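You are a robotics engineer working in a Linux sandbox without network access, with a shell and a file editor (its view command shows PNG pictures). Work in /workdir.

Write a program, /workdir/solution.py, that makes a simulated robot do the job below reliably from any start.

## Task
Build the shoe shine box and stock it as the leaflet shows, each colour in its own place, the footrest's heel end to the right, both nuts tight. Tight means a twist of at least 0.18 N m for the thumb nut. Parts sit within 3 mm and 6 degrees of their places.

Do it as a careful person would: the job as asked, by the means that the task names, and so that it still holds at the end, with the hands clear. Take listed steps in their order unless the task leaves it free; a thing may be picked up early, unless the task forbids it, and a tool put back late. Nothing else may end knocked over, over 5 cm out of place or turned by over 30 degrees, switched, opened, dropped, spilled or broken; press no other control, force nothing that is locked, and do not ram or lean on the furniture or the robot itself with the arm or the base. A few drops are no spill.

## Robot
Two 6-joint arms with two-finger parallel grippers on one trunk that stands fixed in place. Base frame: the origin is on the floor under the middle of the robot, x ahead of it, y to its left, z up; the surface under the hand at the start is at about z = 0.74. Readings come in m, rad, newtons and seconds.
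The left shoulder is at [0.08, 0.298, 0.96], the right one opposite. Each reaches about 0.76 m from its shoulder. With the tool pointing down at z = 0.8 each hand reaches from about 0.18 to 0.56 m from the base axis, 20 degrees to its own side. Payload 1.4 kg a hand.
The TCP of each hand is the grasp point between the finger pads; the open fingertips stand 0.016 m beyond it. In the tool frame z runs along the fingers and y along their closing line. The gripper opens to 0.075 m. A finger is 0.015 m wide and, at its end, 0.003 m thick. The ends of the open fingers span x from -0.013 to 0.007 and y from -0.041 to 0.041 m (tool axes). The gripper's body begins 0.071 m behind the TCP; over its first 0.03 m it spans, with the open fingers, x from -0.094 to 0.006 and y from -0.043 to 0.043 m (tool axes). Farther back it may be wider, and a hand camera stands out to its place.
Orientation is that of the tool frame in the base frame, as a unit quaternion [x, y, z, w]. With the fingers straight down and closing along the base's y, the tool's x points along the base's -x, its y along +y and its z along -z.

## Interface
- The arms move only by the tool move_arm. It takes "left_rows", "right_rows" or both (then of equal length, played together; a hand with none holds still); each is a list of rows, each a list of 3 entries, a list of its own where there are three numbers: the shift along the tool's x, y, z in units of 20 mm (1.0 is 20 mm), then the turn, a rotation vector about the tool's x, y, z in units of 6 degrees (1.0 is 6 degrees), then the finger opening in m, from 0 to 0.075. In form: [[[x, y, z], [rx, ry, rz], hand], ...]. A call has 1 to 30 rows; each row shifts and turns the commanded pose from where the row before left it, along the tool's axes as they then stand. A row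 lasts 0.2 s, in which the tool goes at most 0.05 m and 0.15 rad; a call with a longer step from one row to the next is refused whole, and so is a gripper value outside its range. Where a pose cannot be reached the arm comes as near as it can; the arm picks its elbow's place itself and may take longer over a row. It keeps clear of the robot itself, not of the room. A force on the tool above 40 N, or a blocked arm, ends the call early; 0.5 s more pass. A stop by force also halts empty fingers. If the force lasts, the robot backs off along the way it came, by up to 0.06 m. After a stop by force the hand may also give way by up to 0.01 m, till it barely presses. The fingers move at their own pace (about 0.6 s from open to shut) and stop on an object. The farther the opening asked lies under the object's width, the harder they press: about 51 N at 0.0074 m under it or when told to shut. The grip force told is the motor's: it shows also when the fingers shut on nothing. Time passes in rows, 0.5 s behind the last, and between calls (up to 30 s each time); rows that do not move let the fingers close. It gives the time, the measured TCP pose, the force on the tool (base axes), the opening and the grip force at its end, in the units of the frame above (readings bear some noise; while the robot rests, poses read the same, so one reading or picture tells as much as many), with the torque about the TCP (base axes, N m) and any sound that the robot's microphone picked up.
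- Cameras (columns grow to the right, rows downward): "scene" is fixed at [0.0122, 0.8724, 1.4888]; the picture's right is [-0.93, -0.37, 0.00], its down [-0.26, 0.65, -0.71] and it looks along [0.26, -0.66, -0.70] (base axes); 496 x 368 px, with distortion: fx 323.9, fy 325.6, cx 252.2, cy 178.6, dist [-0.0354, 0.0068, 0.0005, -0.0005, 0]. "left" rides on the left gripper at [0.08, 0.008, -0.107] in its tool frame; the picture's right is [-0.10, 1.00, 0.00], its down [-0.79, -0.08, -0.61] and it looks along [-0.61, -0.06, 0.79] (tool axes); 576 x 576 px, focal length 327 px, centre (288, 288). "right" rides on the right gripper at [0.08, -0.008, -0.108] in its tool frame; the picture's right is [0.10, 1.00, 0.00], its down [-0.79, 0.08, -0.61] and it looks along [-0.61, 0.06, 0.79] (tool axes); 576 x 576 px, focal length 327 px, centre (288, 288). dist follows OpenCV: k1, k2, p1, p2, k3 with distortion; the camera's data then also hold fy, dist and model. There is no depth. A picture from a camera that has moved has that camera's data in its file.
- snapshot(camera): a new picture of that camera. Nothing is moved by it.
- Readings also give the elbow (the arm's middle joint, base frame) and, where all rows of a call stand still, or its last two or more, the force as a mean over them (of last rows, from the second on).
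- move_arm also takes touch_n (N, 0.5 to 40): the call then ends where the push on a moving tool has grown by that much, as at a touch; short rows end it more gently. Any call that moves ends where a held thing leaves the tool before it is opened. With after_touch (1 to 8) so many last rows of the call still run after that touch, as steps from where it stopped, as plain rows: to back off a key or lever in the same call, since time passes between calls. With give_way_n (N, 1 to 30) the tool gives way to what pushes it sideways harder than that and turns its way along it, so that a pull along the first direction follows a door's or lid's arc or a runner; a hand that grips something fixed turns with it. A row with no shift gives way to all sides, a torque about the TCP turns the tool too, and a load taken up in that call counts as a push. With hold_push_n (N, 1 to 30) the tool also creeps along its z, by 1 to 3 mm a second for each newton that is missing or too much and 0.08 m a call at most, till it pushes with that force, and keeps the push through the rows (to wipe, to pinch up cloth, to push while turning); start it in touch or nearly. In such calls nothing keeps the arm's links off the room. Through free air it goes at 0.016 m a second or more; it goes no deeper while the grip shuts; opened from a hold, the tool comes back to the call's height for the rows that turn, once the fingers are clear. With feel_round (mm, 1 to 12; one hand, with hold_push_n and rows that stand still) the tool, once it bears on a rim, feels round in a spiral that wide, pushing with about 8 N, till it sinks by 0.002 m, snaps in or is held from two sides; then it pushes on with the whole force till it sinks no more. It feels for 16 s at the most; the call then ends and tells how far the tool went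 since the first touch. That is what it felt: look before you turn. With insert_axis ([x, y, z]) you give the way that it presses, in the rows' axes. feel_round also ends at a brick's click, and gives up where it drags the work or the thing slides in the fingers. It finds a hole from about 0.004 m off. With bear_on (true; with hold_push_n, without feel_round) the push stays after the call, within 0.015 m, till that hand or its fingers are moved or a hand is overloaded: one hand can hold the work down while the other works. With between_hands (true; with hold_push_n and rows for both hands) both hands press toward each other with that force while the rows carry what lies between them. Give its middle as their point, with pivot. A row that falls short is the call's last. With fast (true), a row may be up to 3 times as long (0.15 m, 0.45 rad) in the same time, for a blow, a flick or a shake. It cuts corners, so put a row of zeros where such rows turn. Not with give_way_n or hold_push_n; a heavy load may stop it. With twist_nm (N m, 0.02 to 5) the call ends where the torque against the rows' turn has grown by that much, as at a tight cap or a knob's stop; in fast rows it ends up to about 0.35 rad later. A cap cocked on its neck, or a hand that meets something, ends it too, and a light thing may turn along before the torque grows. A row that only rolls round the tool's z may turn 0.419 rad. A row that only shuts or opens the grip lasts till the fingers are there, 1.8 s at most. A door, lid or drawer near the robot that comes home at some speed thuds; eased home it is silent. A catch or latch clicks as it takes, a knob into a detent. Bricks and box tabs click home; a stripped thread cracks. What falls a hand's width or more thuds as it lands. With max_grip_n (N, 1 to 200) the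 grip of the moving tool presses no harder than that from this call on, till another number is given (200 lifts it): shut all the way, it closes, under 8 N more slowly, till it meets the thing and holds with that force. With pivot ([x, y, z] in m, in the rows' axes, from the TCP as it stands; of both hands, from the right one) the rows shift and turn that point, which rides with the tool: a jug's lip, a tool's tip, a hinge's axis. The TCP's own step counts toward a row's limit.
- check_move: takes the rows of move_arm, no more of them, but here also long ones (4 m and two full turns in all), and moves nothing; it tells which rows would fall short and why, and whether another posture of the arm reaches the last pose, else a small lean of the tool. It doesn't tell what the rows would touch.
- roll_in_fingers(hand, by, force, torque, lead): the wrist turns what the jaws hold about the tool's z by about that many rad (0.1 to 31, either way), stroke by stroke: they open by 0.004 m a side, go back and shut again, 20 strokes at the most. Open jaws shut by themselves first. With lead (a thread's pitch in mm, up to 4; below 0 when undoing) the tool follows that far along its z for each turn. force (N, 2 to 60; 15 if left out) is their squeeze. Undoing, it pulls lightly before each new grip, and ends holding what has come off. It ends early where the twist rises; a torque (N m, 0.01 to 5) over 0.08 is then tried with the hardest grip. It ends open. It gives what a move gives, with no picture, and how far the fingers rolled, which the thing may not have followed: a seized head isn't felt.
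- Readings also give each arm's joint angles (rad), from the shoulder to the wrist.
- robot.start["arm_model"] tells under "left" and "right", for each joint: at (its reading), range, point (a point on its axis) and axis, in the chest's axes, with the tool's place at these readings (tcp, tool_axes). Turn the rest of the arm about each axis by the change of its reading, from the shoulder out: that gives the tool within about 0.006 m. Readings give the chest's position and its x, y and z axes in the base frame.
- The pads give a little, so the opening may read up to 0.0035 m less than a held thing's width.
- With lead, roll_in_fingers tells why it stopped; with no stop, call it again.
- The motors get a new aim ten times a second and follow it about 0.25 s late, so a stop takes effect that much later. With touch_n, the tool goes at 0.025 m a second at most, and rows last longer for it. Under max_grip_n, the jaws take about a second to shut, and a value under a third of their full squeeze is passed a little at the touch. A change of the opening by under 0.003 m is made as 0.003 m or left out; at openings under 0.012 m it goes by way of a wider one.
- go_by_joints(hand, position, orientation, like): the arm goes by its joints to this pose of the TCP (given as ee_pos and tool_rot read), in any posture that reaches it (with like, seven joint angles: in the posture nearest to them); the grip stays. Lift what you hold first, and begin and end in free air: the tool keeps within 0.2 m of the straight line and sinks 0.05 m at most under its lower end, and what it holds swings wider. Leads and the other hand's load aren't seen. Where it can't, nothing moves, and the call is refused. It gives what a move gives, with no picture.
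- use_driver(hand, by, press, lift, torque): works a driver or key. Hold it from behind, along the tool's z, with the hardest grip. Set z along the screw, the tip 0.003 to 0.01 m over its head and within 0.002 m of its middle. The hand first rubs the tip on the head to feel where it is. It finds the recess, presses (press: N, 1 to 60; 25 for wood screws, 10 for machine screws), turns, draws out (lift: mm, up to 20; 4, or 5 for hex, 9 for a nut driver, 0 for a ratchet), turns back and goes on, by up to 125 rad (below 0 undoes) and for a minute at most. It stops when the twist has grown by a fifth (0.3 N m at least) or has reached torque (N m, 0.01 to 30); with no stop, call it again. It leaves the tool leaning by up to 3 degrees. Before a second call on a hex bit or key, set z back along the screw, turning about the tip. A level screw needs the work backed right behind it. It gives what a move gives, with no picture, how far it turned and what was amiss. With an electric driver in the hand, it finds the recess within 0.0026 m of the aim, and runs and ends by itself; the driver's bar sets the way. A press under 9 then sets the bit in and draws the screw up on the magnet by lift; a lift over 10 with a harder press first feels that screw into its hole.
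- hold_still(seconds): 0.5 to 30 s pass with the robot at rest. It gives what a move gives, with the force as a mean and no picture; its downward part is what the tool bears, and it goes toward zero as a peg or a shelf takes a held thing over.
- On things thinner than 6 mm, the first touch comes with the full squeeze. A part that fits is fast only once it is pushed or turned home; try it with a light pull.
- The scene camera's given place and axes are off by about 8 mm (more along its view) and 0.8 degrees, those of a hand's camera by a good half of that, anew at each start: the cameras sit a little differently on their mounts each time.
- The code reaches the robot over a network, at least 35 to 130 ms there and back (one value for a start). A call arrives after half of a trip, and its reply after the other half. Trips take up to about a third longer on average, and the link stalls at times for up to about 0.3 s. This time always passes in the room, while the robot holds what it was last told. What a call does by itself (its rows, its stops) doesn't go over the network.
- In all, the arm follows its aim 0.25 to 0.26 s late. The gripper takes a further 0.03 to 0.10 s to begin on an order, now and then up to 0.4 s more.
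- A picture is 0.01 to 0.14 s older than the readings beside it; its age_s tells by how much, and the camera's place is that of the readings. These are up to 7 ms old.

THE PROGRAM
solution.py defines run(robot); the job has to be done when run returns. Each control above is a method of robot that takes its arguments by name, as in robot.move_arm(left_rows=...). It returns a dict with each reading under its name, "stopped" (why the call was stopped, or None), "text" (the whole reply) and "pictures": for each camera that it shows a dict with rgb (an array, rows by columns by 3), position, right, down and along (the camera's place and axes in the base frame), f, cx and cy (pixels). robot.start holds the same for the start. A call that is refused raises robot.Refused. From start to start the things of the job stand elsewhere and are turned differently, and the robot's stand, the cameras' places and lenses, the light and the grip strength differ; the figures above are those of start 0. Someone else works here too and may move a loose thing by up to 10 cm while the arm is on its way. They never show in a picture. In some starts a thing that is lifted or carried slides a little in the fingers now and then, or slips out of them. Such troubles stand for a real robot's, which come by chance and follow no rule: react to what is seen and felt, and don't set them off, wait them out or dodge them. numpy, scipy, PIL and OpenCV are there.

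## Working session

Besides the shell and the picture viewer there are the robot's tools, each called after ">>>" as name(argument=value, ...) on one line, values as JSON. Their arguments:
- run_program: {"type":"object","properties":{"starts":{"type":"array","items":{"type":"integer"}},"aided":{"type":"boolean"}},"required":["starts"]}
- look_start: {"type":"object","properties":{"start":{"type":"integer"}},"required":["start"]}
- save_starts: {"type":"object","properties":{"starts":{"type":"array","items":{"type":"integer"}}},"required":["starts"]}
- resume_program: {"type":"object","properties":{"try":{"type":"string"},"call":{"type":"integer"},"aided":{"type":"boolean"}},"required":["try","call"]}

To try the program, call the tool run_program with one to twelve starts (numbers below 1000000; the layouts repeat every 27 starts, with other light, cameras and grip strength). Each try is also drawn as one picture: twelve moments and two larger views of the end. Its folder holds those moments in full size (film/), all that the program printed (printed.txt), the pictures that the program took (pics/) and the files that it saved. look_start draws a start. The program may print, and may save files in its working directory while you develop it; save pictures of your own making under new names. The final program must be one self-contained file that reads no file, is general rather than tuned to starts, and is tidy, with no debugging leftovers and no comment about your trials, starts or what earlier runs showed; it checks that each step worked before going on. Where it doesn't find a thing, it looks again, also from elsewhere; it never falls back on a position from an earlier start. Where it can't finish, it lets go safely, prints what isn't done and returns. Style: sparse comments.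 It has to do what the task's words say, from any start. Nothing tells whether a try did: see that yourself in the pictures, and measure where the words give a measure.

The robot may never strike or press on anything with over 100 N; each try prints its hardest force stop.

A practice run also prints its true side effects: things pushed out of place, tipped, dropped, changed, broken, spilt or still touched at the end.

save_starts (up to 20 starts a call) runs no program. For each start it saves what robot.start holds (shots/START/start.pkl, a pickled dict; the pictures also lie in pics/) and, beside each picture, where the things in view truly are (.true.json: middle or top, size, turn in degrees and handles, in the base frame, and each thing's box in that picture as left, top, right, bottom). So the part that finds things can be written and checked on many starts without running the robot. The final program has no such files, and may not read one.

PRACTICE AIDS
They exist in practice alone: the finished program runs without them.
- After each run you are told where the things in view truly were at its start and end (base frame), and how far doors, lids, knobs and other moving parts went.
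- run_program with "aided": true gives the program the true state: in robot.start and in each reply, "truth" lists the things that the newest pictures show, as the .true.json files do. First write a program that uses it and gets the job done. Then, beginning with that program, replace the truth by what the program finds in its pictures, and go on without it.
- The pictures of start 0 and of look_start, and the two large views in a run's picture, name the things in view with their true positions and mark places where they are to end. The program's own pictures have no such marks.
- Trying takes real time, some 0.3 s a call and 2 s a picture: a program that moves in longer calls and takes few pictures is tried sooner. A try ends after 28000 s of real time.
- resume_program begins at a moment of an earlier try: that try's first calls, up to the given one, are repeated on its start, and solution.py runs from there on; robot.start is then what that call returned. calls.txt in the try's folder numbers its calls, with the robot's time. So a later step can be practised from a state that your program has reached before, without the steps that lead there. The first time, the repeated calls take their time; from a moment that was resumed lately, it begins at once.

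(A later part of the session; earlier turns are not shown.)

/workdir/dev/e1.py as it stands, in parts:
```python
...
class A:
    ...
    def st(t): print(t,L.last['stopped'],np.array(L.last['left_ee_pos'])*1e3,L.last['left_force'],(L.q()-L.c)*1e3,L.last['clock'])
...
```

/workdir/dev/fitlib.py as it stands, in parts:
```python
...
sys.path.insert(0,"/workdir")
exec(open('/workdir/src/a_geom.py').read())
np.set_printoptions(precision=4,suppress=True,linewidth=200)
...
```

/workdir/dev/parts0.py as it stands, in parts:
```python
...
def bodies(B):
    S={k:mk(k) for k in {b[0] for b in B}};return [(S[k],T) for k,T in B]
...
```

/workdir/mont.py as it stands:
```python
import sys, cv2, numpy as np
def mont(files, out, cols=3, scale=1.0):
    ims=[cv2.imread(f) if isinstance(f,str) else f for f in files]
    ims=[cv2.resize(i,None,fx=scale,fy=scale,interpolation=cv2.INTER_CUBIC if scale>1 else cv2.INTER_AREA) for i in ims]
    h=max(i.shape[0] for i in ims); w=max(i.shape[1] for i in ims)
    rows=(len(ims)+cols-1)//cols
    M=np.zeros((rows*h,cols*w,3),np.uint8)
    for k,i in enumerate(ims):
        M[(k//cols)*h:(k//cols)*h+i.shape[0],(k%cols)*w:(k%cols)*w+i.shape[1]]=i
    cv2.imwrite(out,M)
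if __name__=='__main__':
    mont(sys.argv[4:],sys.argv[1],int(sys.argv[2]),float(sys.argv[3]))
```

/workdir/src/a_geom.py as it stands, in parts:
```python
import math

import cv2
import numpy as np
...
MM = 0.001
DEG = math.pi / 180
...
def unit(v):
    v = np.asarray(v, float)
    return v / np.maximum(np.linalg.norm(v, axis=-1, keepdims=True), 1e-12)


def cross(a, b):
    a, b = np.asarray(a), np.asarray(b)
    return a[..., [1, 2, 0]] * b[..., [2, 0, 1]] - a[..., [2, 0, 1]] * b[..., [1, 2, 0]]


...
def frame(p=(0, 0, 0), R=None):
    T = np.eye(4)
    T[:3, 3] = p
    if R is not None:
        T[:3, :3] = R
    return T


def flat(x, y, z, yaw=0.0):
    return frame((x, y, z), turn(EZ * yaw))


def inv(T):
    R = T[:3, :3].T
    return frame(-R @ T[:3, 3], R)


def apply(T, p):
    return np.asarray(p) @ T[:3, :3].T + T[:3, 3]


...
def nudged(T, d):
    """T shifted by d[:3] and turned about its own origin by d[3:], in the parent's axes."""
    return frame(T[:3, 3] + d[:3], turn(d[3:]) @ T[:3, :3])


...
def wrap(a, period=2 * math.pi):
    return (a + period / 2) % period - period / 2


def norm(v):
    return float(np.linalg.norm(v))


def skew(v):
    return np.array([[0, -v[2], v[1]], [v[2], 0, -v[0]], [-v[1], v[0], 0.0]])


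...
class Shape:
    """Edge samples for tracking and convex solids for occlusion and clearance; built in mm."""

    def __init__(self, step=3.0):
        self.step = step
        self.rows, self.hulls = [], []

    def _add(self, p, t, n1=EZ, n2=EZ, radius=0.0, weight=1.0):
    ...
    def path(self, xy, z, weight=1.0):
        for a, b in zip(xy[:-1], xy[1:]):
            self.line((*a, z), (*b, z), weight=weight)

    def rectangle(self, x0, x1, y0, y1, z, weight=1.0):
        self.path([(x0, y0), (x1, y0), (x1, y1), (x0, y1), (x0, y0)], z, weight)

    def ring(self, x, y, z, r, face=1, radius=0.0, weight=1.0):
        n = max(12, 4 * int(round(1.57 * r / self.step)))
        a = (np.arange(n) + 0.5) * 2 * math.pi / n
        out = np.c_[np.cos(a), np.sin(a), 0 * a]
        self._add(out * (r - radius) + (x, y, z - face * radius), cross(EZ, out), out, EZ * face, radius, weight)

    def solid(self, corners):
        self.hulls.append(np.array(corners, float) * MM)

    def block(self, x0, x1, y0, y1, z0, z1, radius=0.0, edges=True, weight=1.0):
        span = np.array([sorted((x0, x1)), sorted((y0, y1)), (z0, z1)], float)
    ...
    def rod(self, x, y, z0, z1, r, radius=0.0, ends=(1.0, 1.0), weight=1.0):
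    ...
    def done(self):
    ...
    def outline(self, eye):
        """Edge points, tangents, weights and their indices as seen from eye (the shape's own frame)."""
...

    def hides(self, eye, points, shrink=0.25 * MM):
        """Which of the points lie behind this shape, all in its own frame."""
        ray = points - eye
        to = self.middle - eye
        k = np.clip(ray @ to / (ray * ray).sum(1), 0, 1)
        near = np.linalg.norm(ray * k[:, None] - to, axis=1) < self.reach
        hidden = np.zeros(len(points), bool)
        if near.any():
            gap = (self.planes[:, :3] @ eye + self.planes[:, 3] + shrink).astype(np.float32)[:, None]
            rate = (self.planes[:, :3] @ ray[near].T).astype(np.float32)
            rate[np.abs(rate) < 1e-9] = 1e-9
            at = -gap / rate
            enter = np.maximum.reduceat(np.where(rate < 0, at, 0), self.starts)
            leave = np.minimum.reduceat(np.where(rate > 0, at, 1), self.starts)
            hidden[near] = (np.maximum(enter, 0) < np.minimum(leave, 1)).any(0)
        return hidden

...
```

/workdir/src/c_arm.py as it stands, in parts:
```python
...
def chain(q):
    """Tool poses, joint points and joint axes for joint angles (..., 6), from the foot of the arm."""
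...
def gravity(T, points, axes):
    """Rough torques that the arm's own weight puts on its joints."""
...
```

View /workdir/tmp/a.png

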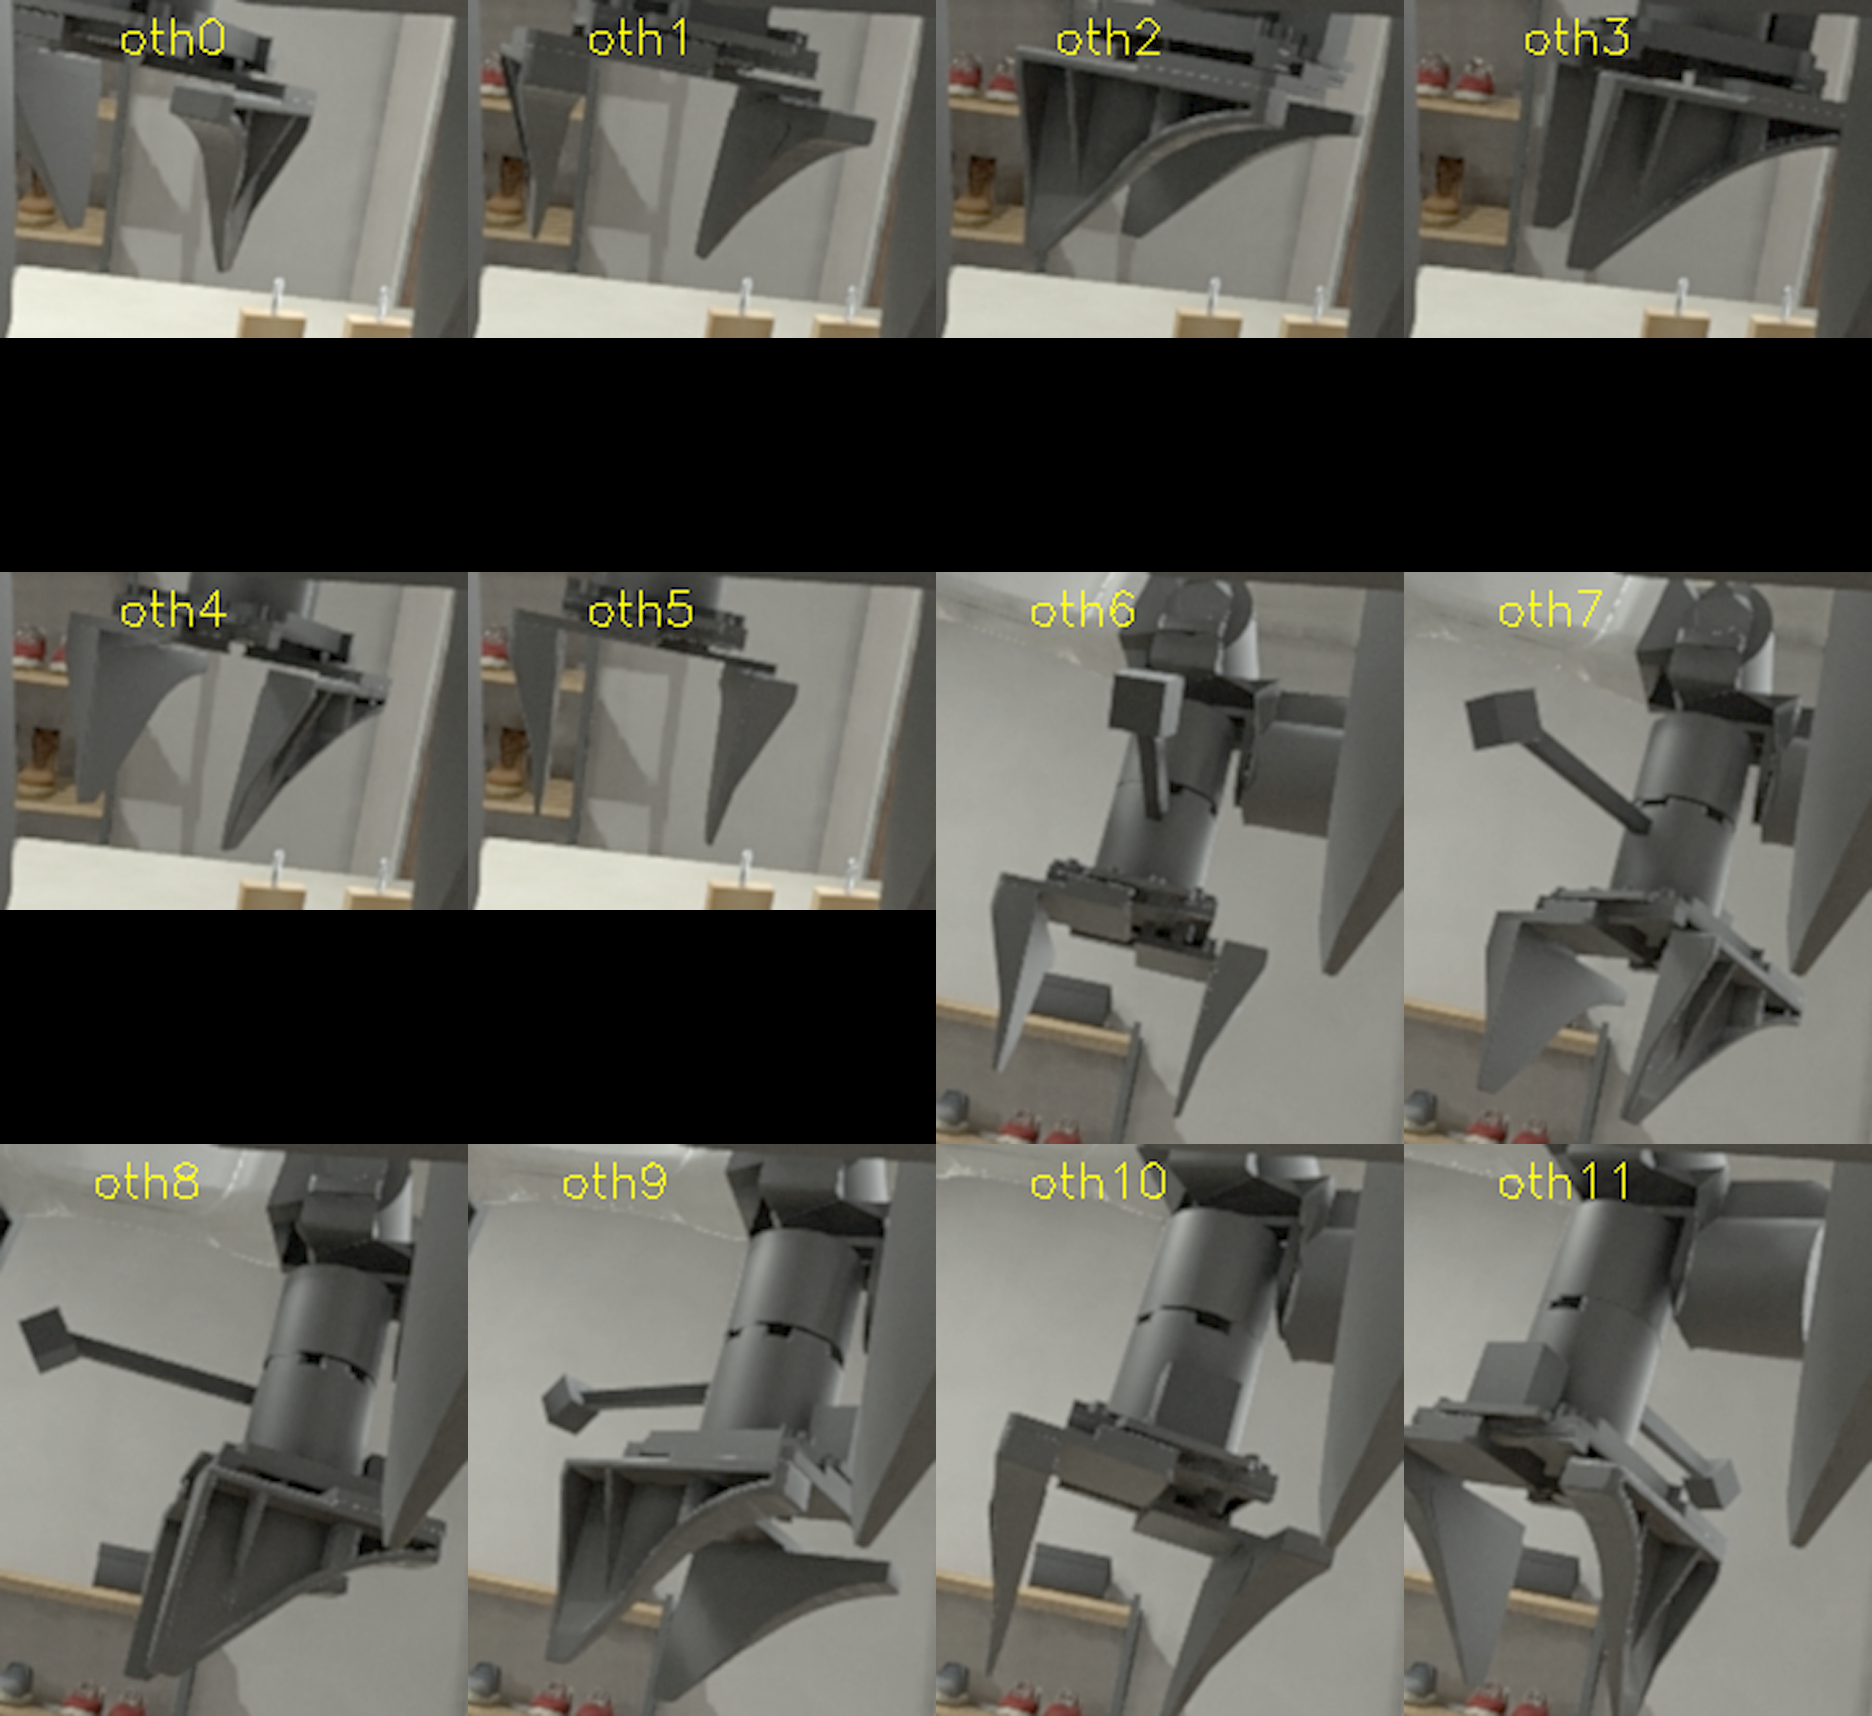

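```bash
cd /workdir; export OMP_NUM_THREADS=1 OPENBLAS_NUM_THREADS=1; python3 - <<'E'
s=open('src/a_geom.py').read()
s=s.replace('''import math

import cv2''','''import itertools
import math
import re
from functools import cached_property

import cv2''')
s=s.replace('''    def __init__(self, step=3.0):
        self.step = step
        self.rows, self.hulls = [], []
''','''    def __init__(self, paint, step=3.0):
        self.paint, self.step = paint, step
        self.rows, self.hulls, self.paints = [], [], []
''')
s=s.replace('''        self.hulls.append(np.array(corners, float) * MM)
''','''        self.hulls.append(np.array(corners, float) * MM)
        self.paints.append(self.paint)
''')
i=s.index('    def hides(')
s=s[:i]+'''    def entry(self, eye, points, shrink=0.25 * MM):
        """How far along the ray to each point each solid is first met; infinite where it is missed."""
        gap = (self.planes[:, :3] @ eye + self.planes[:, 3] + shrink).astype(np.float32)[:, None]
        rate = (self.planes[:, :3] @ (points - eye).T).astype(np.float32)
        rate[np.abs(rate) < 1e-9] = 1e-9
        at = -gap / rate
        enter = np.maximum(np.maximum.reduceat(np.where(rate < 0, at, 0), self.starts), 0)
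        leave = np.minimum.reduceat(np.where(rate > 0, at, 9), self.starts)
        return np.where(enter < leave, enter, np.inf)

    def hides(self, eye, points, shrink=0.25 * MM):
        """Which of the points lie behind this shape, all in its own frame."""
        ray, to = points - eye, self.middle - eye
        k = np.clip(ray @ to / (ray * ray).sum(1), 0, 1)
        hidden = np.linalg.norm(ray * k[:, None] - to, axis=1) < self.reach - shrink
        if hidden.any():
            hidden[hidden] = self.entry(eye, points[hidden], shrink).min(0) < 1
        return hidden

    def distance(self, points):
        """A lower bound of each point's distance from the shape; below zero inside."""
        d = self.planes[:, :3] @ points.T + self.planes[:, 3:]
        return np.maximum.reduceat(d, self.starts).min(0)
'''
open('src/a_geom.py','w').write(s)
E
cat > src/b_parts.py <<'E'


# ---------------------------------------------------------------- the kit

TABLE, TRAY = 0.74, 0.744


def make_box():
    s = Shape('walnut', 4.0)
    for limits in ((-140, 140, -97, -28, 0, 40), (-140, 140, 88, 97, 0, 40), (-140, 140, -97, 97, 0, 9)):
        s.block(*limits, edges=False)
    for k, y in ((1, 97), (-1, -97)):
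        s.line((-140, y, 40), (140, y, 40))
        s.line((-140, y, 0), (140, y, 0), weight=0.2)
        s.block(k * 131.1, k * 140, -97, 97, 0, 40, edges=False)
        s.block(k * 140, k * 166, -30.8, 30.8, 0, 40, edges=False)
        s.path([(k * x, y) for x, y in ((140, -97), (140, -30.8), (166, -30.8), (166, 30.8), (140, 30.8), (140, 97))], 40)
        s.rectangle(k * 146.9, k * 159.55, -20.35, 20.35, 40)
        s.path([(k * x, y) for x, y in (
            (0, -28), (41.6, -28), (41.6, -32), (47.4, -32), (47.4, -28), (131.1, -28), (131.1, 27.1), (135.1, 27.1),
            (135.1, 32.9), (131.1, 32.9), (131.1, 88), (47.4, 88), (47.4, 92), (41.6, 92), (41.6, 88), (0, 88))], 40)
        s.path([(0, -28), (k * 131.1, -28), (k * 131.1, 88), (0, 88)], 9, 0.2)
        for x, y in ((140, 97), (140, -97), (166, 30.8), (166, -30.8)):
            s.line((k * x, y, 0), (k * x, y, 40), weight=0.7)
        for x, y in ((41.6, -28), (47.4, -28), (41.6, 88), (47.4, 88), (131.1, 27.1), (131.1, 32.9)):
            s.line((k * x, y, 9), (k * x, y, 40), weight=0.5)
        for x, r in ((25, 20.85), (75.1, 20.85), (119.15, 6.6)):
            s.ring(k * x, -63.1, 40, r)
    return s.done()


def make_tray(half):
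    s = Shape('tray', 8.0)
    s.block(-173, 173, -half, half, 0, 3.7, edges=False)
    for k in (1, -1):
        s.block(-173, 173, k * half, k * (half - 3), 0, 11.7, edges=False)
        s.block(k * 173, k * 170, -half, half, 0, 11.7, edges=False)
        s.line((-161, k * half, 11.8), (161, k * half, 11.8))
        s.line((k * 173, 12 - half, 11.8), (k * 173, half - 12, 11.8))
    return s.done()


def make_divider(half, notches, notched_top):
    s = Shape('beech')
    t, height, mid = 2.5, 30.5, 15.2
    xs = [-half] + [x + k * 3 for x in notches for k in (-1, 1)] + [half]
    cut, whole = (height, 0) if notched_top else (0, height)
    s.block(-half, half, -t, t, *sorted((mid, whole)), edges=False)
    for a, b in zip(xs[::2], xs[1::2]):
        s.block(a, b, -t, t, 0, height, edges=False)
        for y in (-t, t):
            s.line((a, y, cut), (b, y, cut))
    for y in (-t, t):
        s.line((-half, y, whole), (half, y, whole))
        for x in xs:
            s.line((x, y, cut), (x, y, whole if abs(x) == half else mid))
        for x in notches:
            s.line((x - 3, y, mid), (x + 3, y, mid))
    for x, z in [(x, cut) for x in xs] + [(half, whole), (-half, whole)]:
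        s.line((x, -t, z), (x, t, z))
    return s.done()


def make_upright():
    s = Shape('beech')
    s.block(-8, 8, -25, 25, 29.3, 111.3, 1.3)
    s.block(-6, 6, -20, 20, 0, 30)
    s.paint = None
    s.rod(0, 0, 111, 137, 2.9, ends=(0, 0.7), weight=0.7)
    return s.done()


def make_footrest():
    s = Shape('walnut', 4.0)
    s.block(-168, 168, -25, 25, 0, 12)
    s.step = 2.0
    for x in (-153.3, 153.3):
        s.ring(x, 0, 12, 4)
    s.paint, s.step = 'black', 4.0
    arc = np.linspace(-90, 90, 11) * DEG
    heel = [(60.5, -21)] + [(105 + 20.3 * math.cos(a), 21 * math.sin(a)) for a in arc] + [(60.5, 21)]
    half = [(19.9, 13), (17.7, 17.9), (13, 20.2), (-70.3, 24), (-120, 13), (-123.9, 10.7), (-125.3, 6.5)]
    for pad, z in ((heel, 25.7), (half + [(x, -y) for x, y in half[::-1]], 19.8)):
        s.path(pad + pad[:1], z)
        s.path(pad + pad[:1], 12, 0.5)
        s.solid([(x, y, h) for x, y in pad for h in (12, z)])
    return s.done()


def make_nut():
    s = Shape('brass', 2.0)
    s.rod(0, 0, 0, 12, 12.5, ends=(0.3, 1), weight=0.5)
    s.ring(0, 0, 12, 3.2)
    s.ring(0, 0, 0, 3.2, -1)
    return s.done()


def make_jar():
    s = Shape(None)
    s.rod(0, 0, 0, 31, 19.8, 0.5, ends=(0.6, 0))
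    s.paint = 'own'
    s.rod(0, 0, 31.1, 46, 19.9, 1.2, ends=(0.3, 1))
    return s.done()


def make_dauber():
    s = Shape('own', 2.5)
    s.rod(0, 0, 0, 56, 6, ends=(1, 0))
    s.rod(0, 0, 56, 64, 12.1, 0.7, ends=(1, 0))
    s.paint = 'bristle'
    s.rod(0, 0, 64, 78, 11.8, 2, ends=(0, 0.4), weight=0.4)
    return s.done()


def make_brush():
    s = Shape('own')
    s.block(-39, 39, -24, 24, 26, 48, 3.5)
    s.paint = None
    s.block(-35, 35, -20, 20, 0, 27, weight=0.15)
    return s.done()


def make_carton():
    s = Shape('own')
    s.block(-39, 39, -24, 24, 0, 64)
    return s.done()


def make_flask():
    s = Shape('white')
    s.block(-39, 39, -24, 24, 0, 63.5, 4)
    s.paint = 'teal'
    s.rod(0, 0, 63.5, 83, 14.2, 1.5, ends=(0.7, 1))
    return s.done()


def make_holder(*blocks):
    s = Shape('walnut')
    for b in blocks:
        s.block(*b)
    return s.done()
E
cat >> src/c_arm.py <<'E'


def moved_to(point, origin):
    """Turns a nudge about origin into the same nudge about point."""
    M = np.eye(6)
    M[:3, 3:] = -skew(point - origin)
    return M


class Linkage:
    """One arm's readings, and the errors that lie between them and where the hand truly is."""

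    OFFSET, JITTER, SLACK, SAG, FOOT, MOUNT = (slice(a, b) for a, b in zip((0, 6, 12, 18, 24, 30), range(6, 37, 6)))
    USUAL = MM * np.array([0] * 12 + [-2.8, -0.8, -0.2, -0.5, -1.2, -1.3] + [0, 0.6, 0, 6, 14, 0]
                          + [0, 0, 0, 2, -14, 0] + [0] * 6)
    SPREAD = MM * np.array([30] * 6 + [0.8, 0.7, 0.7, 0.9, 1.1, 1.3] + [1.5, 1, 1, 1, 1, 1] + [0, 1, 1.5, 5, 8, 0]
                           + [7, 7, 7, 7, 7, 0] + [5, 5, 5, 11, 11, 11])

    def __init__(self, name, start):
        self.name, self.side = name, 1 if name == 'left' else -1
        self.foot = frame(np.round(start['chest position'], 3) + (0.06, 0.3 * self.side, 0))
        self.errors, self.slack, self.q = self.USUAL.copy(), np.zeros(6), None
        self.read(start)
        self.mount = inv(self.foot @ chain(self.q)[0]) @ camera_of(start['pictures'][name])

    def read(self, reply):
        a, k = np.array(reply[self.name + '_joint angles']), self.side
        q = np.array([-k * a[0], a[1], a[3] - math.pi / 2, a[4], k * (a[5] - math.pi / 2), -k * a[6]])
        self.passed(self.sharpened(q, np.zeros(3), reply[self.name + '_ee_pos'], 0.7))
        self.gap, self.force = reply[self.name + '_finger_gap'], np.array(reply[self.name + '_force'])
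        self.squeeze = reply[self.name + '_finger_force']

    def passed(self, q):
        if self.q is not None:
            self.slack = np.clip(self.slack + (q - self.q) / np.maximum(-self.errors[self.SLACK], 1.5 * MM), -1, 1)
        self.q = q

    def sharpened(self, q, point, position, trust):
        """Joint angles made finer by the position read for a point of the hand."""
        T, points, axes = chain(q)
        at = apply(T, point)
        J = cross(axes, at - points).T
        return q + J.T @ np.linalg.solve(J @ J.T + (0.15 / trust) ** 2 * np.eye(3), position - self.foot[:3, 3] - at)

    def bent(self, q, slack):
        e = self.errors
        return e[self.OFFSET] + e[self.JITTER] + e[self.SLACK] * slack + e[self.SAG] * gravity(*chain(q))

    @property
    def stand(self):
        return nudged(self.foot, self.errors[self.FOOT])

    @property
    def lens(self):
        return nudged(self.mount, self.errors[self.MOUNT])

    @property
    def pose(self):
        return self.stand @ chain(self.q + self.bent(self.q, self.slack))[0]

    def nudge(self, d):
        self.errors += d

    def sway(self, point, size, camera=False):
        """How a thing riding on the hand at this point moves with the unknowns."""
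        stand = self.stand
        T, points, axes = chain(self.q + self.bent(self.q, self.slack))
        torque = gravity(T, points, axes)
        T, axes = stand @ T, axes @ stand[:3, :3].T
        J = np.vstack([cross(axes, point - apply(stand, points)).T, axes.T])
        mount = moved_to(point, apply(T, self.lens[:3, 3])) @ np.kron(np.eye(2), T[:3, :3])
        A = np.zeros((6, size))
        A[:, self.span] = np.hstack([J, J, J * self.slack, J * torque, moved_to(point, stand[:3, 3]), mount * camera])
        return A


def camera_of(picture):
    U, _, Vt = np.linalg.svd(np.c_[picture['right'], picture['down'], picture['along']])
    return frame(picture['position'], U @ Vt)
E
cat > src/d_vision.py <<'E'


# ---------------------------------------------------------------- pictures

LINEAR = ((np.arange(256) / 255) ** 2.2).astype(np.float32)
BINS, ROWS = 8, 400


class View:
    """A hand camera's picture, with where it was taken from and what of the robot stood in it."""

    def __init__(self, arm, picture):
        self.arm, self.rgb = arm, np.asarray(picture['rgb'])[:ROWS]
        self.f, self.centre = picture['f'], np.array([picture['cx'], picture['cy']]) - 0.5
        self.size = np.array(self.rgb.shape[1::-1])
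        self.light = cv2.GaussianBlur(LINEAR[self.rgb], (0, 0), 0.7)
        self.q, self.slack, self.gap = arm.q, arm.slack, arm.gap
        self.pose, self.robot = arm.pose @ arm.lens, []

    @property
    def eye(self):
        return self.pose[:3, 3]

    def project(self, points):
        x = (points - self.eye) @ self.pose[:3, :3]
        z = x[..., 2:]
        return np.where(z > 0.03, x[..., :2] / np.maximum(z, 0.03) * self.f + self.centre, -999.0)

    def rays(self, uv):
        return np.concatenate([(uv - self.centre) / self.f, np.ones_like(uv[..., :1])], -1) @ self.pose[:3, :3].T

    def within(self, uv, margin=3):
        return ((uv > margin) & (uv < self.size - 1 - margin)).all(-1)

    def sees(self, points, bodies, margin=3):
        """Which points are in the picture and behind neither the robot nor the (shape, pose, shrink) bodies."""
        ok = self.within(self.project(points), margin)
        for shape, pose, shrink in bodies:
            if ok.any():
                back = inv(pose)
                ok[ok] = ~shape.hides(apply(back, self.eye), apply(back, points[ok]), shrink)
        return ok

    def flow(self, points, origin):
        """Pixel motion (n, 2, 6) of the points for a nudge about origin."""
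        R = self.pose[:3, :3]
        x = (points - self.eye) @ R
        D = (R.T[None, :2] - (x[:, :2] / x[:, 2:])[:, :, None] * R.T[2]) * (self.f / x[:, 2])[:, None, None]
        return np.concatenate([D, cross((points - origin)[:, None], D)], 2)

    def normals(self, points, tangents):
        step = self.project(points + tangents * 1e-4) - self.project(points)
        return unit(step[..., ::-1] * (1, -1))

    @cached_property
    def edge_distance(self):
        """For each direction of edge, every pixel's distance to the nearest such edge, in quarter pixels."""
        image = cv2.GaussianBlur(self.light, (0, 0), 0.7) ** 0.45 * 255
        gx, gy = cv2.Sobel(image, cv2.CV_32F, 1, 0), cv2.Sobel(image, cv2.CV_32F, 0, 1)
        best = (gx * gx + gy * gy).argmax(2)[..., None]
        gx, gy = (np.take_along_axis(g, best, 2)[..., 0] for g in (gx, gy))
        edge = cv2.Canny(gx.astype(np.int16), gy.astype(np.int16), 14, 28, L2gradient=True) > 0
        way = np.arctan2(gy, gx) * (BINS / math.pi)
        maps = [cv2.distanceTransform((~(edge & (np.abs(wrap(way - k, BINS)) < 0.95))).astype(np.uint8), cv2.DIST_L2, 3)
                for k in range(BINS)]
        return np.minimum(np.array(maps) * 4, 255).astype(np.uint8)

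    def closeness(self, uv, normals, spread):
        """From 0 to 1, how near each pixel is to an edge that runs across its normal."""
        way = np.rint(np.arctan2(normals[..., 1], normals[..., 0]) * (BINS / math.pi)).astype(int) % BINS
        u, v = (np.clip(uv[..., k] + 0.5, 0, self.size[k] - 1).astype(int) for k in (0, 1))
        return np.exp(-0.5 * (np.arange(256) / 4 / spread) ** 2).astype(np.float32)[self.edge_distance[way, v, u]]

    def edges_near(self, uv, normals, reach):
        """The offset along each normal of the likeliest edge within reach, and how clear it is."""
        s = np.arange(-reach - 1, reach + 1.01, 0.5)
        along = normals[:, ::-1] * (1, -1)
        grid = (uv[:, None, None] + normals[:, None, None] * s[:, None, None]
                + along[:, None, None] * np.array([[-1.0], [0], [1]])).reshape(len(uv), -1, 2).astype(np.float32)
        line = cv2.remap(self.light, grid, None, cv2.INTER_CUBIC, borderMode=cv2.BORDER_REPLICATE)
        line = line.reshape(len(uv), len(s), 3, 3).mean(2)
        slope = np.linalg.norm(line[:, 2:] - line[:, :-2], axis=2)
        clear = (slope * 116 / (np.maximum(line[:, 1:-1].mean(2), 0) + 0.004) ** 0.55)[:, 1:-1]
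        before, here, after, s = slope[:, :-2], slope[:, 1:-1], slope[:, 2:], s[2:-2]
        merit = np.where((here >= before) & (here > after), np.sqrt(clear) * np.exp(-0.5 * (s / (0.6 * reach)) ** 2), 0)
        at = np.arange(len(uv)), merit.argmax(1)
        bend = np.minimum(before[at] - 2 * here[at] + after[at], -1e-9)
        shift = s[at[1]] + np.clip(0.25 * (before[at] - after[at]) / bend, -0.3, 0.3)
        return shift, np.where((merit[at] > 0) & (clear[at] > 3), np.minimum(clear[at] / 12, 1), 0)


class Outline:
    """The edges of a shape that a view should show, for finding the nudge that lays them on the picture."""

    def __init__(self, view, shape, pose, others, margin=3):
        self.view, self.origin = view, pose[:3, 3]
        p, t, w = shape.outline(apply(inv(pose), view.eye))
        p, t = apply(pose, p), t @ pose[:3, :3].T
        ok = w > 0
        ok[ok] = view.sees(p[ok], [(shape, pose, 0.25 * MM)] + others, margin)
        self.points, self.tangents, self.weights = p[ok], t[ok], w[ok]
        self.count = float(self.weights.sum())
        if self.count:
            self.uv, self.flow = view.project(self.points), view.flow(self.points, self.origin)
            self.normals = view.normals(self.points, self.tangents)

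    def metric(self):
        return np.einsum('nij,nik->jk', self.flow, self.flow) / len(self.flow)

    def score(self, nudges, spread, most=140):
        k = slice(None, None, len(self.uv) // most + 1)
        uv = self.uv[k] + (nudges @ self.flow[k].reshape(-1, 6).T).reshape(len(nudges), -1, 2)
        near = np.where(self.view.within(uv, 1), self.view.closeness(uv, self.normals[k], spread), 0.3)
        return near @ self.weights[k] / self.weights[k].sum()

    def equations(self, reach):
        """Normal equations for a further nudge, and the weight of the edges that were met closely."""
        shift, clear = self.view.edges_near(self.uv, self.normals, reach)
        J = np.einsum('ni,nij->nj', self.normals, self.flow)
        w = self.weights * clear / (1 + (shift / (0.25 * reach)) ** 2)
        met = float(self.weights @ (np.minimum(2 * clear, 1) * np.exp(-0.5 * (shift / 0.7) ** 2)))
        w *= min(1, 0.1 + 12 / max(w.sum(), 1)) / 0.35 ** 2
        return J.T @ (J * w[:, None]), J.T @ (w * shift), met


class Match:
    """The nudge, within the covariance S, that best lays a shape on its edges in some views."""

    def __init__(self, views, shape, pose, S, others):
        self.views, self.shape, self.start, self.S, self.others = views, shape, pose, S, others
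        self.quality = self.count = self.surprise = 0.0
        self.nudge = np.zeros(6)
        best = None
        for guess in self._guesses():
            trial = self._settle(guess)
            if trial and (best is None or trial[0] > best[0]):
                best = trial
        if best:
            _, self.quality, self.count, self.surprise, self.nudge, self.H, self.g = best
        self.pose = nudged(pose, self.nudge)

    def _outlines(self, d, margin=3):
        pose = nudged(self.start, d)
        found = (Outline(v, self.shape, pose, self.others(v), margin) for v in self.views)
        return [o for o in found if o.count > 3]

    def _guesses(self):
        outlines = self._outlines(np.zeros(6))
        if not outlines:
            return []
        counts = np.array([o.count for o in outlines])
        counts /= counts.sum()
        metric = sum(o.metric() * c for o, c in zip(outlines, counts))
        values, vectors = np.linalg.eigh(self.S)
        root = vectors * np.sqrt(np.maximum(values, 0))
        gains, axes = np.linalg.eigh(root.T @ metric @ root)
        root, gains = root @ axes, np.sqrt(np.maximum(gains, 1e-9))
        if gains[-1] < 0.6:
            return [np.zeros(6)]
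        rng = np.random.default_rng(0)
        radius = gains[-1]
        u = rng.normal(size=(int(np.clip(250 * radius, 300, 2500)), 6)) * np.minimum(1.4, 0.4 + 2.5 * gains / radius)
        while True:
            radius *= 0.45
            d = u @ root.T
            merit = sum(o.score(d, max(0.9, 0.55 * radius)) * c for o, c in zip(outlines, counts)) - 0.003 * (u * u).sum(1)
            u = u[np.argsort(-merit)]
            kept = []
            for row in u[:400]:
                if len(kept) < 24 and (not kept or (((row - kept) * gains) ** 2).sum(1).min() > max(0.7, 0.5 * radius) ** 2):
                    kept.append(row)
            if radius < 0.6:
                break
            u = np.repeat(kept, 40, 0)
            u += rng.normal(size=u.shape) * np.minimum(0.6, 0.7 * radius / gains) * (np.arange(len(u)) % 40 > 0)[:, None]
        chosen = kept[:1]
        for row in kept:
            if len(chosen) < 3 and (((row - chosen) * gains) ** 2).sum(1).min() > 2.0 ** 2:
                chosen.append(row)
        return np.array(chosen) @ root.T

    def _settle(self, d):
        for reach in (3.5, 2.5, 2, 2):
            outlines = self._outlines(d)
            if not outlines:
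                return None
            H, g, met = (sum(x) for x in zip(*(o.equations(reach) for o in outlines)))
            g = g + H @ d
            u = np.linalg.solve(np.eye(6) + H @ self.S, g)
            d = self.S @ u
        count, surprise = sum(o.count for o in outlines), float(u @ d)
        return met / (count + 5) - 0.003 * surprise, met / count, count, surprise, d, H, g


class Thing:
    """A rigid thing; its pose is kept relative to what carries it: the room, the box or a hand."""

    def __init__(self, name, shape, colour=None):
        self.name, self.shape, self.colour = name, shape, colour
        self.parent = self.local = None

    @property
    def pose(self):
        return self.parent.pose @ self.local if self.parent else self.local

    def nudge(self, d):
        if self.local is not None:
            self.local = nudged(self.local, d)

    def sway(self, point, size):
        A = self.parent.sway(point, size) if self.parent else np.zeros((6, size))
        R = self.parent.pose[:3, :3] if self.parent else np.eye(3)
        A[:, self.span] = moved_to(point, self.pose[:3, 3]) @ np.kron(np.eye(2), R)
        return A


class Belief:
    """A Kalman filter over the arms' errors and the poses of all things."""

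    FLOOR = np.diag([0.1 * MM] * 3 + [0.0006] * 3) ** 2

    def __init__(self, arms, things):
        self.members, spreads = arms + things, []
        for m in self.members:
            own = list(m.SPREAD) if m in arms else [0.0] * 6
            m.span = slice(len(spreads), len(spreads) + len(own))
            spreads += own
        self.P = np.diag(spreads) ** 2

    def reset(self, span, covariance):
        self.P[span], self.P[:, span] = 0, 0
        self.P[span, span] = covariance

    def widen(self, span, covariance):
        self.P[span, span] += covariance

    def shake(self, arm):
        """Forget the small error that goes with one posture only."""
        arm.errors[arm.JITTER] = 0
        start = arm.span.start + arm.JITTER.start
        self.reset(slice(start, start + 6), np.diag(arm.SPREAD[arm.JITTER]) ** 2)

    def relative(self, view, thing):
        point, size = thing.pose[:3, 3], len(self.P)
        A = thing.sway(point, size) - view.arm.sway(point, size, True)
        return A, A @ self.P @ A.T + self.FLOOR

    def absorb(self, A, match):
        PA = self.P @ A.T
        M = np.linalg.inv(np.eye(6) + match.H @ match.S)
        d = PA @ M @ match.g
        self.P -= PA @ M @ match.H @ PA.T
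        self.P = (self.P + self.P.T) / 2
        for m in self.members:
            m.nudge(d[m.span])
E
cat > dev/off.py <<'E'
import sys,pickle,glob,time,os
sys.path.insert(0,'/workdir')
for _f in sorted(glob.glob('/workdir/src/[a-y]_*.py')): exec(compile(open(_f).read(),_f,'exec'))
np.set_printoptions(precision=2,suppress=True,linewidth=200)
from mont import mont
def load(f): return pickle.load(open(f,'rb'))
def paint(view,bodies,scale=1,box=None,others=(),gamma=1):
    im=view.rgb[:,:,::-1]
    if gamma!=1: im=(255*(im/255.)**gamma).astype(np.uint8)
    im=cv2.resize(im,None,fx=scale,fy=scale,interpolation=cv2.INTER_CUBIC)
    for sh,T in bodies:
        o=Outline(view,sh,T,list(others)+[(s,P,.25*MM) for s,P in bodies if P is not T])
        if o.count:
            for p in o.uv: cv2.circle(im,tuple(((p+.5)*scale*16-8).astype(int).tolist()),8 if scale<2 else 12,(0,255,0),-1,cv2.LINE_AA,4)
    if box: x0,y0,x1,y1=box;im=im[::-1,::-1][int(y0*scale):int(y1*scale),int(x0*scale):int(x1*scale)][::-1,::-1]
    return np.ascontiguousarray(im[::-1,::-1])
E
cat > dev/c1.py <<'E'
exec(open('/workdir/dev/off.py').read())
def rough_fingers(arm):
    s=Shape(None);g=arm.gap*500
    for k in(1,-1): s.solid([(x,k*(g+y),z) for x,y,z in((7,-1,17),(7,5,17),(-8,-1,17),(-8,5,17),(7,-1,-71),(7,25,-71),(-70,-1,-71),(-70,25,-71))])
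    s.block(-94,6,-43,43,-101,-68);return s.done()
def calibrate(n,verbose=False):
    R=f'/workdir/runs/007_start{n}/';st=load(R+'start.pkl');arms={h:Linkage(h,st) for h in('left','right')}
    box=Thing('box',make_box());t=[t for t in st['truth'] if t['name']=='shine box'][0];box.local=flat(*t['centre'][:2],TABLE,t['yaw']*DEG)
    B=Belief(list(arms.values()),[box]);B.reset(box.span,np.diag([.002,.002,0,0,0,.01])**2)
    for rep in range(2):
      for h,a in arms.items():
        res=[]
        for i in range(28):
            if not os.path.exists(R+f'cal_{h}{i}.pkl'): continue
            d=load(R+f'cal_{h}{i}.pkl');q0=d['q0'];k=a.side;a.q=np.array([-k*q0[0],q0[1],q0[2]-np.pi/2,q0[3],k*(q0[4]-np.pi/2),-k*q0[5]]);a.read(d)
            a.q=a.sharpened(a.q,a.mount[:3,3],d['pictures'][h]['position'],.4);B.shake(a);v=View(a,d['pictures'][h])
            t0=time.time();A,S=B.relative(v,box);oth=[(rough_fingers(a),a.pose,-2*MM)];m=Match([v],box.shape,box.pose,S,lambda v:oth)
            if verbose and rep==0: print(h,i,f'q {m.quality:.2f} n {m.count:.0f} s {m.surprise:.1f} t {time.time()-t0:.2f}',m.nudge*1e3)
            if m.quality>.5 and m.count>60: B.absorb(A,m);res.append(np.r_[m.nudge*1e3,m.surprise,m.quality])
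        if rep: print(n,h,len(res),np.sqrt((np.array(res)**2).mean(0)));print(a.errors.reshape(6,6)[[0,2,3,4,5]]*1e3)
      if rep==0:
        for a in arms.values(): B.widen(a.span,np.diag(a.SPREAD*.05)**2)
    return arms,box,B
if __name__=='__main__':
    calibrate(7,True)
E
python3 dev/c1.py
```

```text
left 0 q 0.93 n 500 s 6.0 t 0.20 [  8.79  -0.46   5.02  25.18 -67.18   5.28]
left 1 q 0.97 n 476 s 2.7 t 0.12 [ 2.07  1.21 -2.08  8.71  1.27  0.01]
left 2 q 0.93 n 491 s 3.6 t 0.09 [ 2.66  0.21  1.78  0.49 -2.33  1.84]
left 3 q 0.94 n 680 s 5.3 t 0.11 [ 3.83 -3.84  0.89 -5.81 -8.47  0.12]
left 4 q 0.96 n 753 s 2.5 t 0.11 [ 2.4  -0.6   1.08 -1.94 -3.56  0.57]
left 5 q 0.95 n 556 s 1.3 t 0.16 [-0.09  0.62 -0.77  2.18  0.8  -0.45]
left 6 q 0.94 n 711 s 1.8 t 0.11 [-0.47 -0.85 -0.03 -1.94  1.87  0.48]
left 7 q 0.95 n 714 s 2.2 t 0.16 [ 1.1   0.31  0.99 -0.26 -2.21  0.75]
left 8 q 0.95 n 557 s 2.0 t 0.15 [-0.84  0.08 -0.63  0.41  1.27 -1.53]
left 9 q 0.96 n 735 s 2.5 t 0.12 [ 0.32  1.04  0.    0.98 -0.25  2.1 ]
left 10 q 0.94 n 611 s 1.2 t 0.13 [-0.24 -0.14 -0.41 -0.17  1.27  0.81]
left 11 q 0.89 n 723 s 1.9 t 0.11 [ 0.45  0.27  0.11  1.49 -0.78  0.91]
left 12 q 0.94 n 523 s 5.4 t 0.13 [-1.21  0.23 -0.94  0.49  2.01 -0.98]
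left 13 q 0.95 n 525 s 0.6 t 0.14 [ 0.27  0.15  0.05  0.82 -0.59 -0.38]
left 14 q 0.96 n 757 s 1.3 t 0.16 [ 0.25 -0.52  0.38 -1.62 -0.37  0.96]
left 15 q 0.92 n 674 s 5.4 t 0.13 [-1.04 -0.9  -0.45  0.03  1.45 -2.44]
left 16 q 0.94 n 434 s 0.9 t 0.13 [-0.44  0.33 -0.3   0.65  0.87  0.15]
left 17 q 0.96 n 556 s 1.9 t 0.12 [-0.26  0.31 -0.79  1.14  0.57 -0.35]
left 18 q 0.95 n 592 s 0.3 t 0.12 [ 0.18  0.1   0.12  0.17 -0.09  0.69]
left 19 q 0.96 n 508 s 1.3 t 0.13 [-0.42  0.29 -0.03 -0.1   0.63  0.28]
left 20 q 0.94 n 679 s 0.8 t 0.16 [ 0.48  0.07  0.42 -0.29 -1.05  0.63]
left 21 q 0.95 n 739 s 2.9 t 0.17 [-0.43  0.48 -0.8   0.38  1.61  1.43]
left 22 q 0.96 n 680 s 3.7 t 0.15 [-0.38  0.76 -0.12 -0.15  1.02  1.17]
left 23 q 0.92 n 752 s 0.5 t 0.16 [ 0.35  0.11  0.06  0.16 -0.66 -0.46]
left 24 q 0.96 n 560 s 0.2 t 0.14 [ 0.12  0.12  0.1   0.26 -0.47 -0.19]
left 25 q 0.91 n 706 s 1.1 t 0.13 [-0.11 -0.41 -0.28 -0.86  0.06 -0.35]
left 26 q 0.97 n 546 s 0.4 t 0.09 [-0.29 -0.2  -0.01 -0.39  0.33 -0.67]
left 27 q 0.94 n 740 s 1.0 t 0.16 [ 0.28 -0.03  0.29 -0.86 -0.14  1.19]
right 0 q 0.94 n 693 s 5.1 t 0.17 [  8.04  -8.7  -11.96   5.27  42.21 -45.3 ]
right 1 q 0.97 n 588 s 4.0 t 0.11 [-0.96 -1.24  1.42 -5.88 -1.97 -0.93]
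right 2 q 0.90 n 721 s 0.9 t 0.12 [-0.47 -1.32 -0.54  0.52  0.18  0.72]
right 3 q 0.94 n 730 s 4.1 t 0.13 [-3.51  2.1  -1.82 -1.45  4.72  0.32]
right 4 q 0.96 n 458 s 35.7 t 0.13 [-5.16  1.42  2.65 -0.78 -1.97 -2.67]
right 5 q 0.92 n 720 s 5.4 t 0.12 [ 0.95 -0.17 -0.52 -1.63 -0.95  2.24]
right 6 q 0.96 n 576 s 5.3 t 0.13 [ 2.75 -0.42  0.68 -1.13 -2.78 -0.93]
right 7 q 0.95 n 596 s 3.3 t 0.15 [-0.57 -0.8  -0.86 -1.49  1.21  1.68]
right 8 q 0.92 n 690 s 12.6 t 0.13 [ 2.63  0.13  0.66  3.27 -4.32 -1.21]
right 9 q 0.95 n 646 s 4.5 t 0.14 [-0.72 -1.4  -0.58 -2.29  1.23  0.02]
right 10 q 0.94 n 485 s 21.0 t 0.11 [ 1.4  -0.41 -0.89  0.28  1.7  -1.07]
right 11 q 0.91 n 609 s 4.3 t 0.11 [ 0.5   0.72 -0.18  0.93 -0.84  0.85]
right 12 q 0.94 n 692 s 4.5 t 0.15 [ 1.12 -0.05  1.2   1.29 -2.55 -0.9 ]
right 13 q 0.92 n 644 s 1.6 t 0.12 [ 0.51  0.27  0.77  0.13 -1.29  0.43]
right 14 q 0.94 n 752 s 6.8 t 0.16 [ 1.12 -0.52  1.45  0.82 -3.11 -1.67]
right 15 q 0.96 n 439 s 3.9 t 0.11 [-0.18 -0.76 -0.85 -1.83  1.75 -0.21]
right 16 q 0.95 n 700 s 4.1 t 0.13 [ 0.59 -0.94 -0.69 -0.85 -0.44 -1.86]
right 17 q 0.94 n 703 s 5.2 t 0.13 [-0.1   1.04  0.83 -0.02 -2.3   2.52]
right 18 q 0.94 n 724 s 1.3 t 0.13 [-0.49  0.43 -0.26  0.88  0.71  0.07]
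right 19 q 0.91 n 748 s 6.7 t 0.15 [-0.92  0.76 -1.16  0.37  1.79  0.67]
right 20 q 0.93 n 578 s 1.0 t 0.15 [ 0.23 -0.54 -0.12 -0.3   0.38 -0.93]
right 21 q 0.95 n 599 s 0.7 t 0.12 [-0.3  -0.09 -0.12 -0.9   0.48  1.1 ]
right 22 q 0.94 n 532 s 18.7 t 0.15 [ 2.44 -0.61  0.31 -2.07 -2.89 -1.86]
right 23 q 0.92 n 678 s 2.5 t 0.13 [-0.65  0.42 -0.05  0.47  0.58  1.01]
right 24 q 0.93 n 742 s 1.6 t 0.10 [-0.34  0.02 -0.06 -0.37 -0.35  0.62]
right 25 q 0.95 n 560 s 3.5 t 0.14 [ 0.94  0.21  0.61  1.08 -1.   -0.74]
right 26 q 0.95 n 431 s 2.1 t 0.10 [ 0.23 -0.61 -0.44 -1.09  0.36 -0.21]
right 27 q 0.95 n 618 s 0.8 t 0.09 [-0.36  0.   -0.29 -0.83  0.81  1.11]
7 left 28 [0.49 0.43 0.43 0.84 1.1  0.88 2.14 0.94]
[[ 24.77   7.94  -4.1   51.63 -62.11  -4.08]
 [ -2.58  -0.81   0.14   0.2   -0.83  -1.17]
 [  0.     0.8   -0.56   7.08  18.51   0.  ]
 [  9.27   1.86  -2.96   1.88 -15.18   0.  ]
 [ -4.76  -0.31   1.57  -4.51  -3.33   1.07]]
7 right 28 [ 0.83  0.55  0.66  0.89  1.17  1.09 11.68  0.94]
[[  0.02  -7.53  -1.11 -56.01  -7.77 -49.55]
 [ -2.48  -0.66  -0.21  -0.68  -1.06  -0.54]
 [  0.     1.54   1.3    5.09  19.24   0.  ]
 [-11.93   3.69  -0.36   1.84 -14.3    0.  ]
 [  7.15  -3.73 -11.83   4.32  -4.15  -7.58]]
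```

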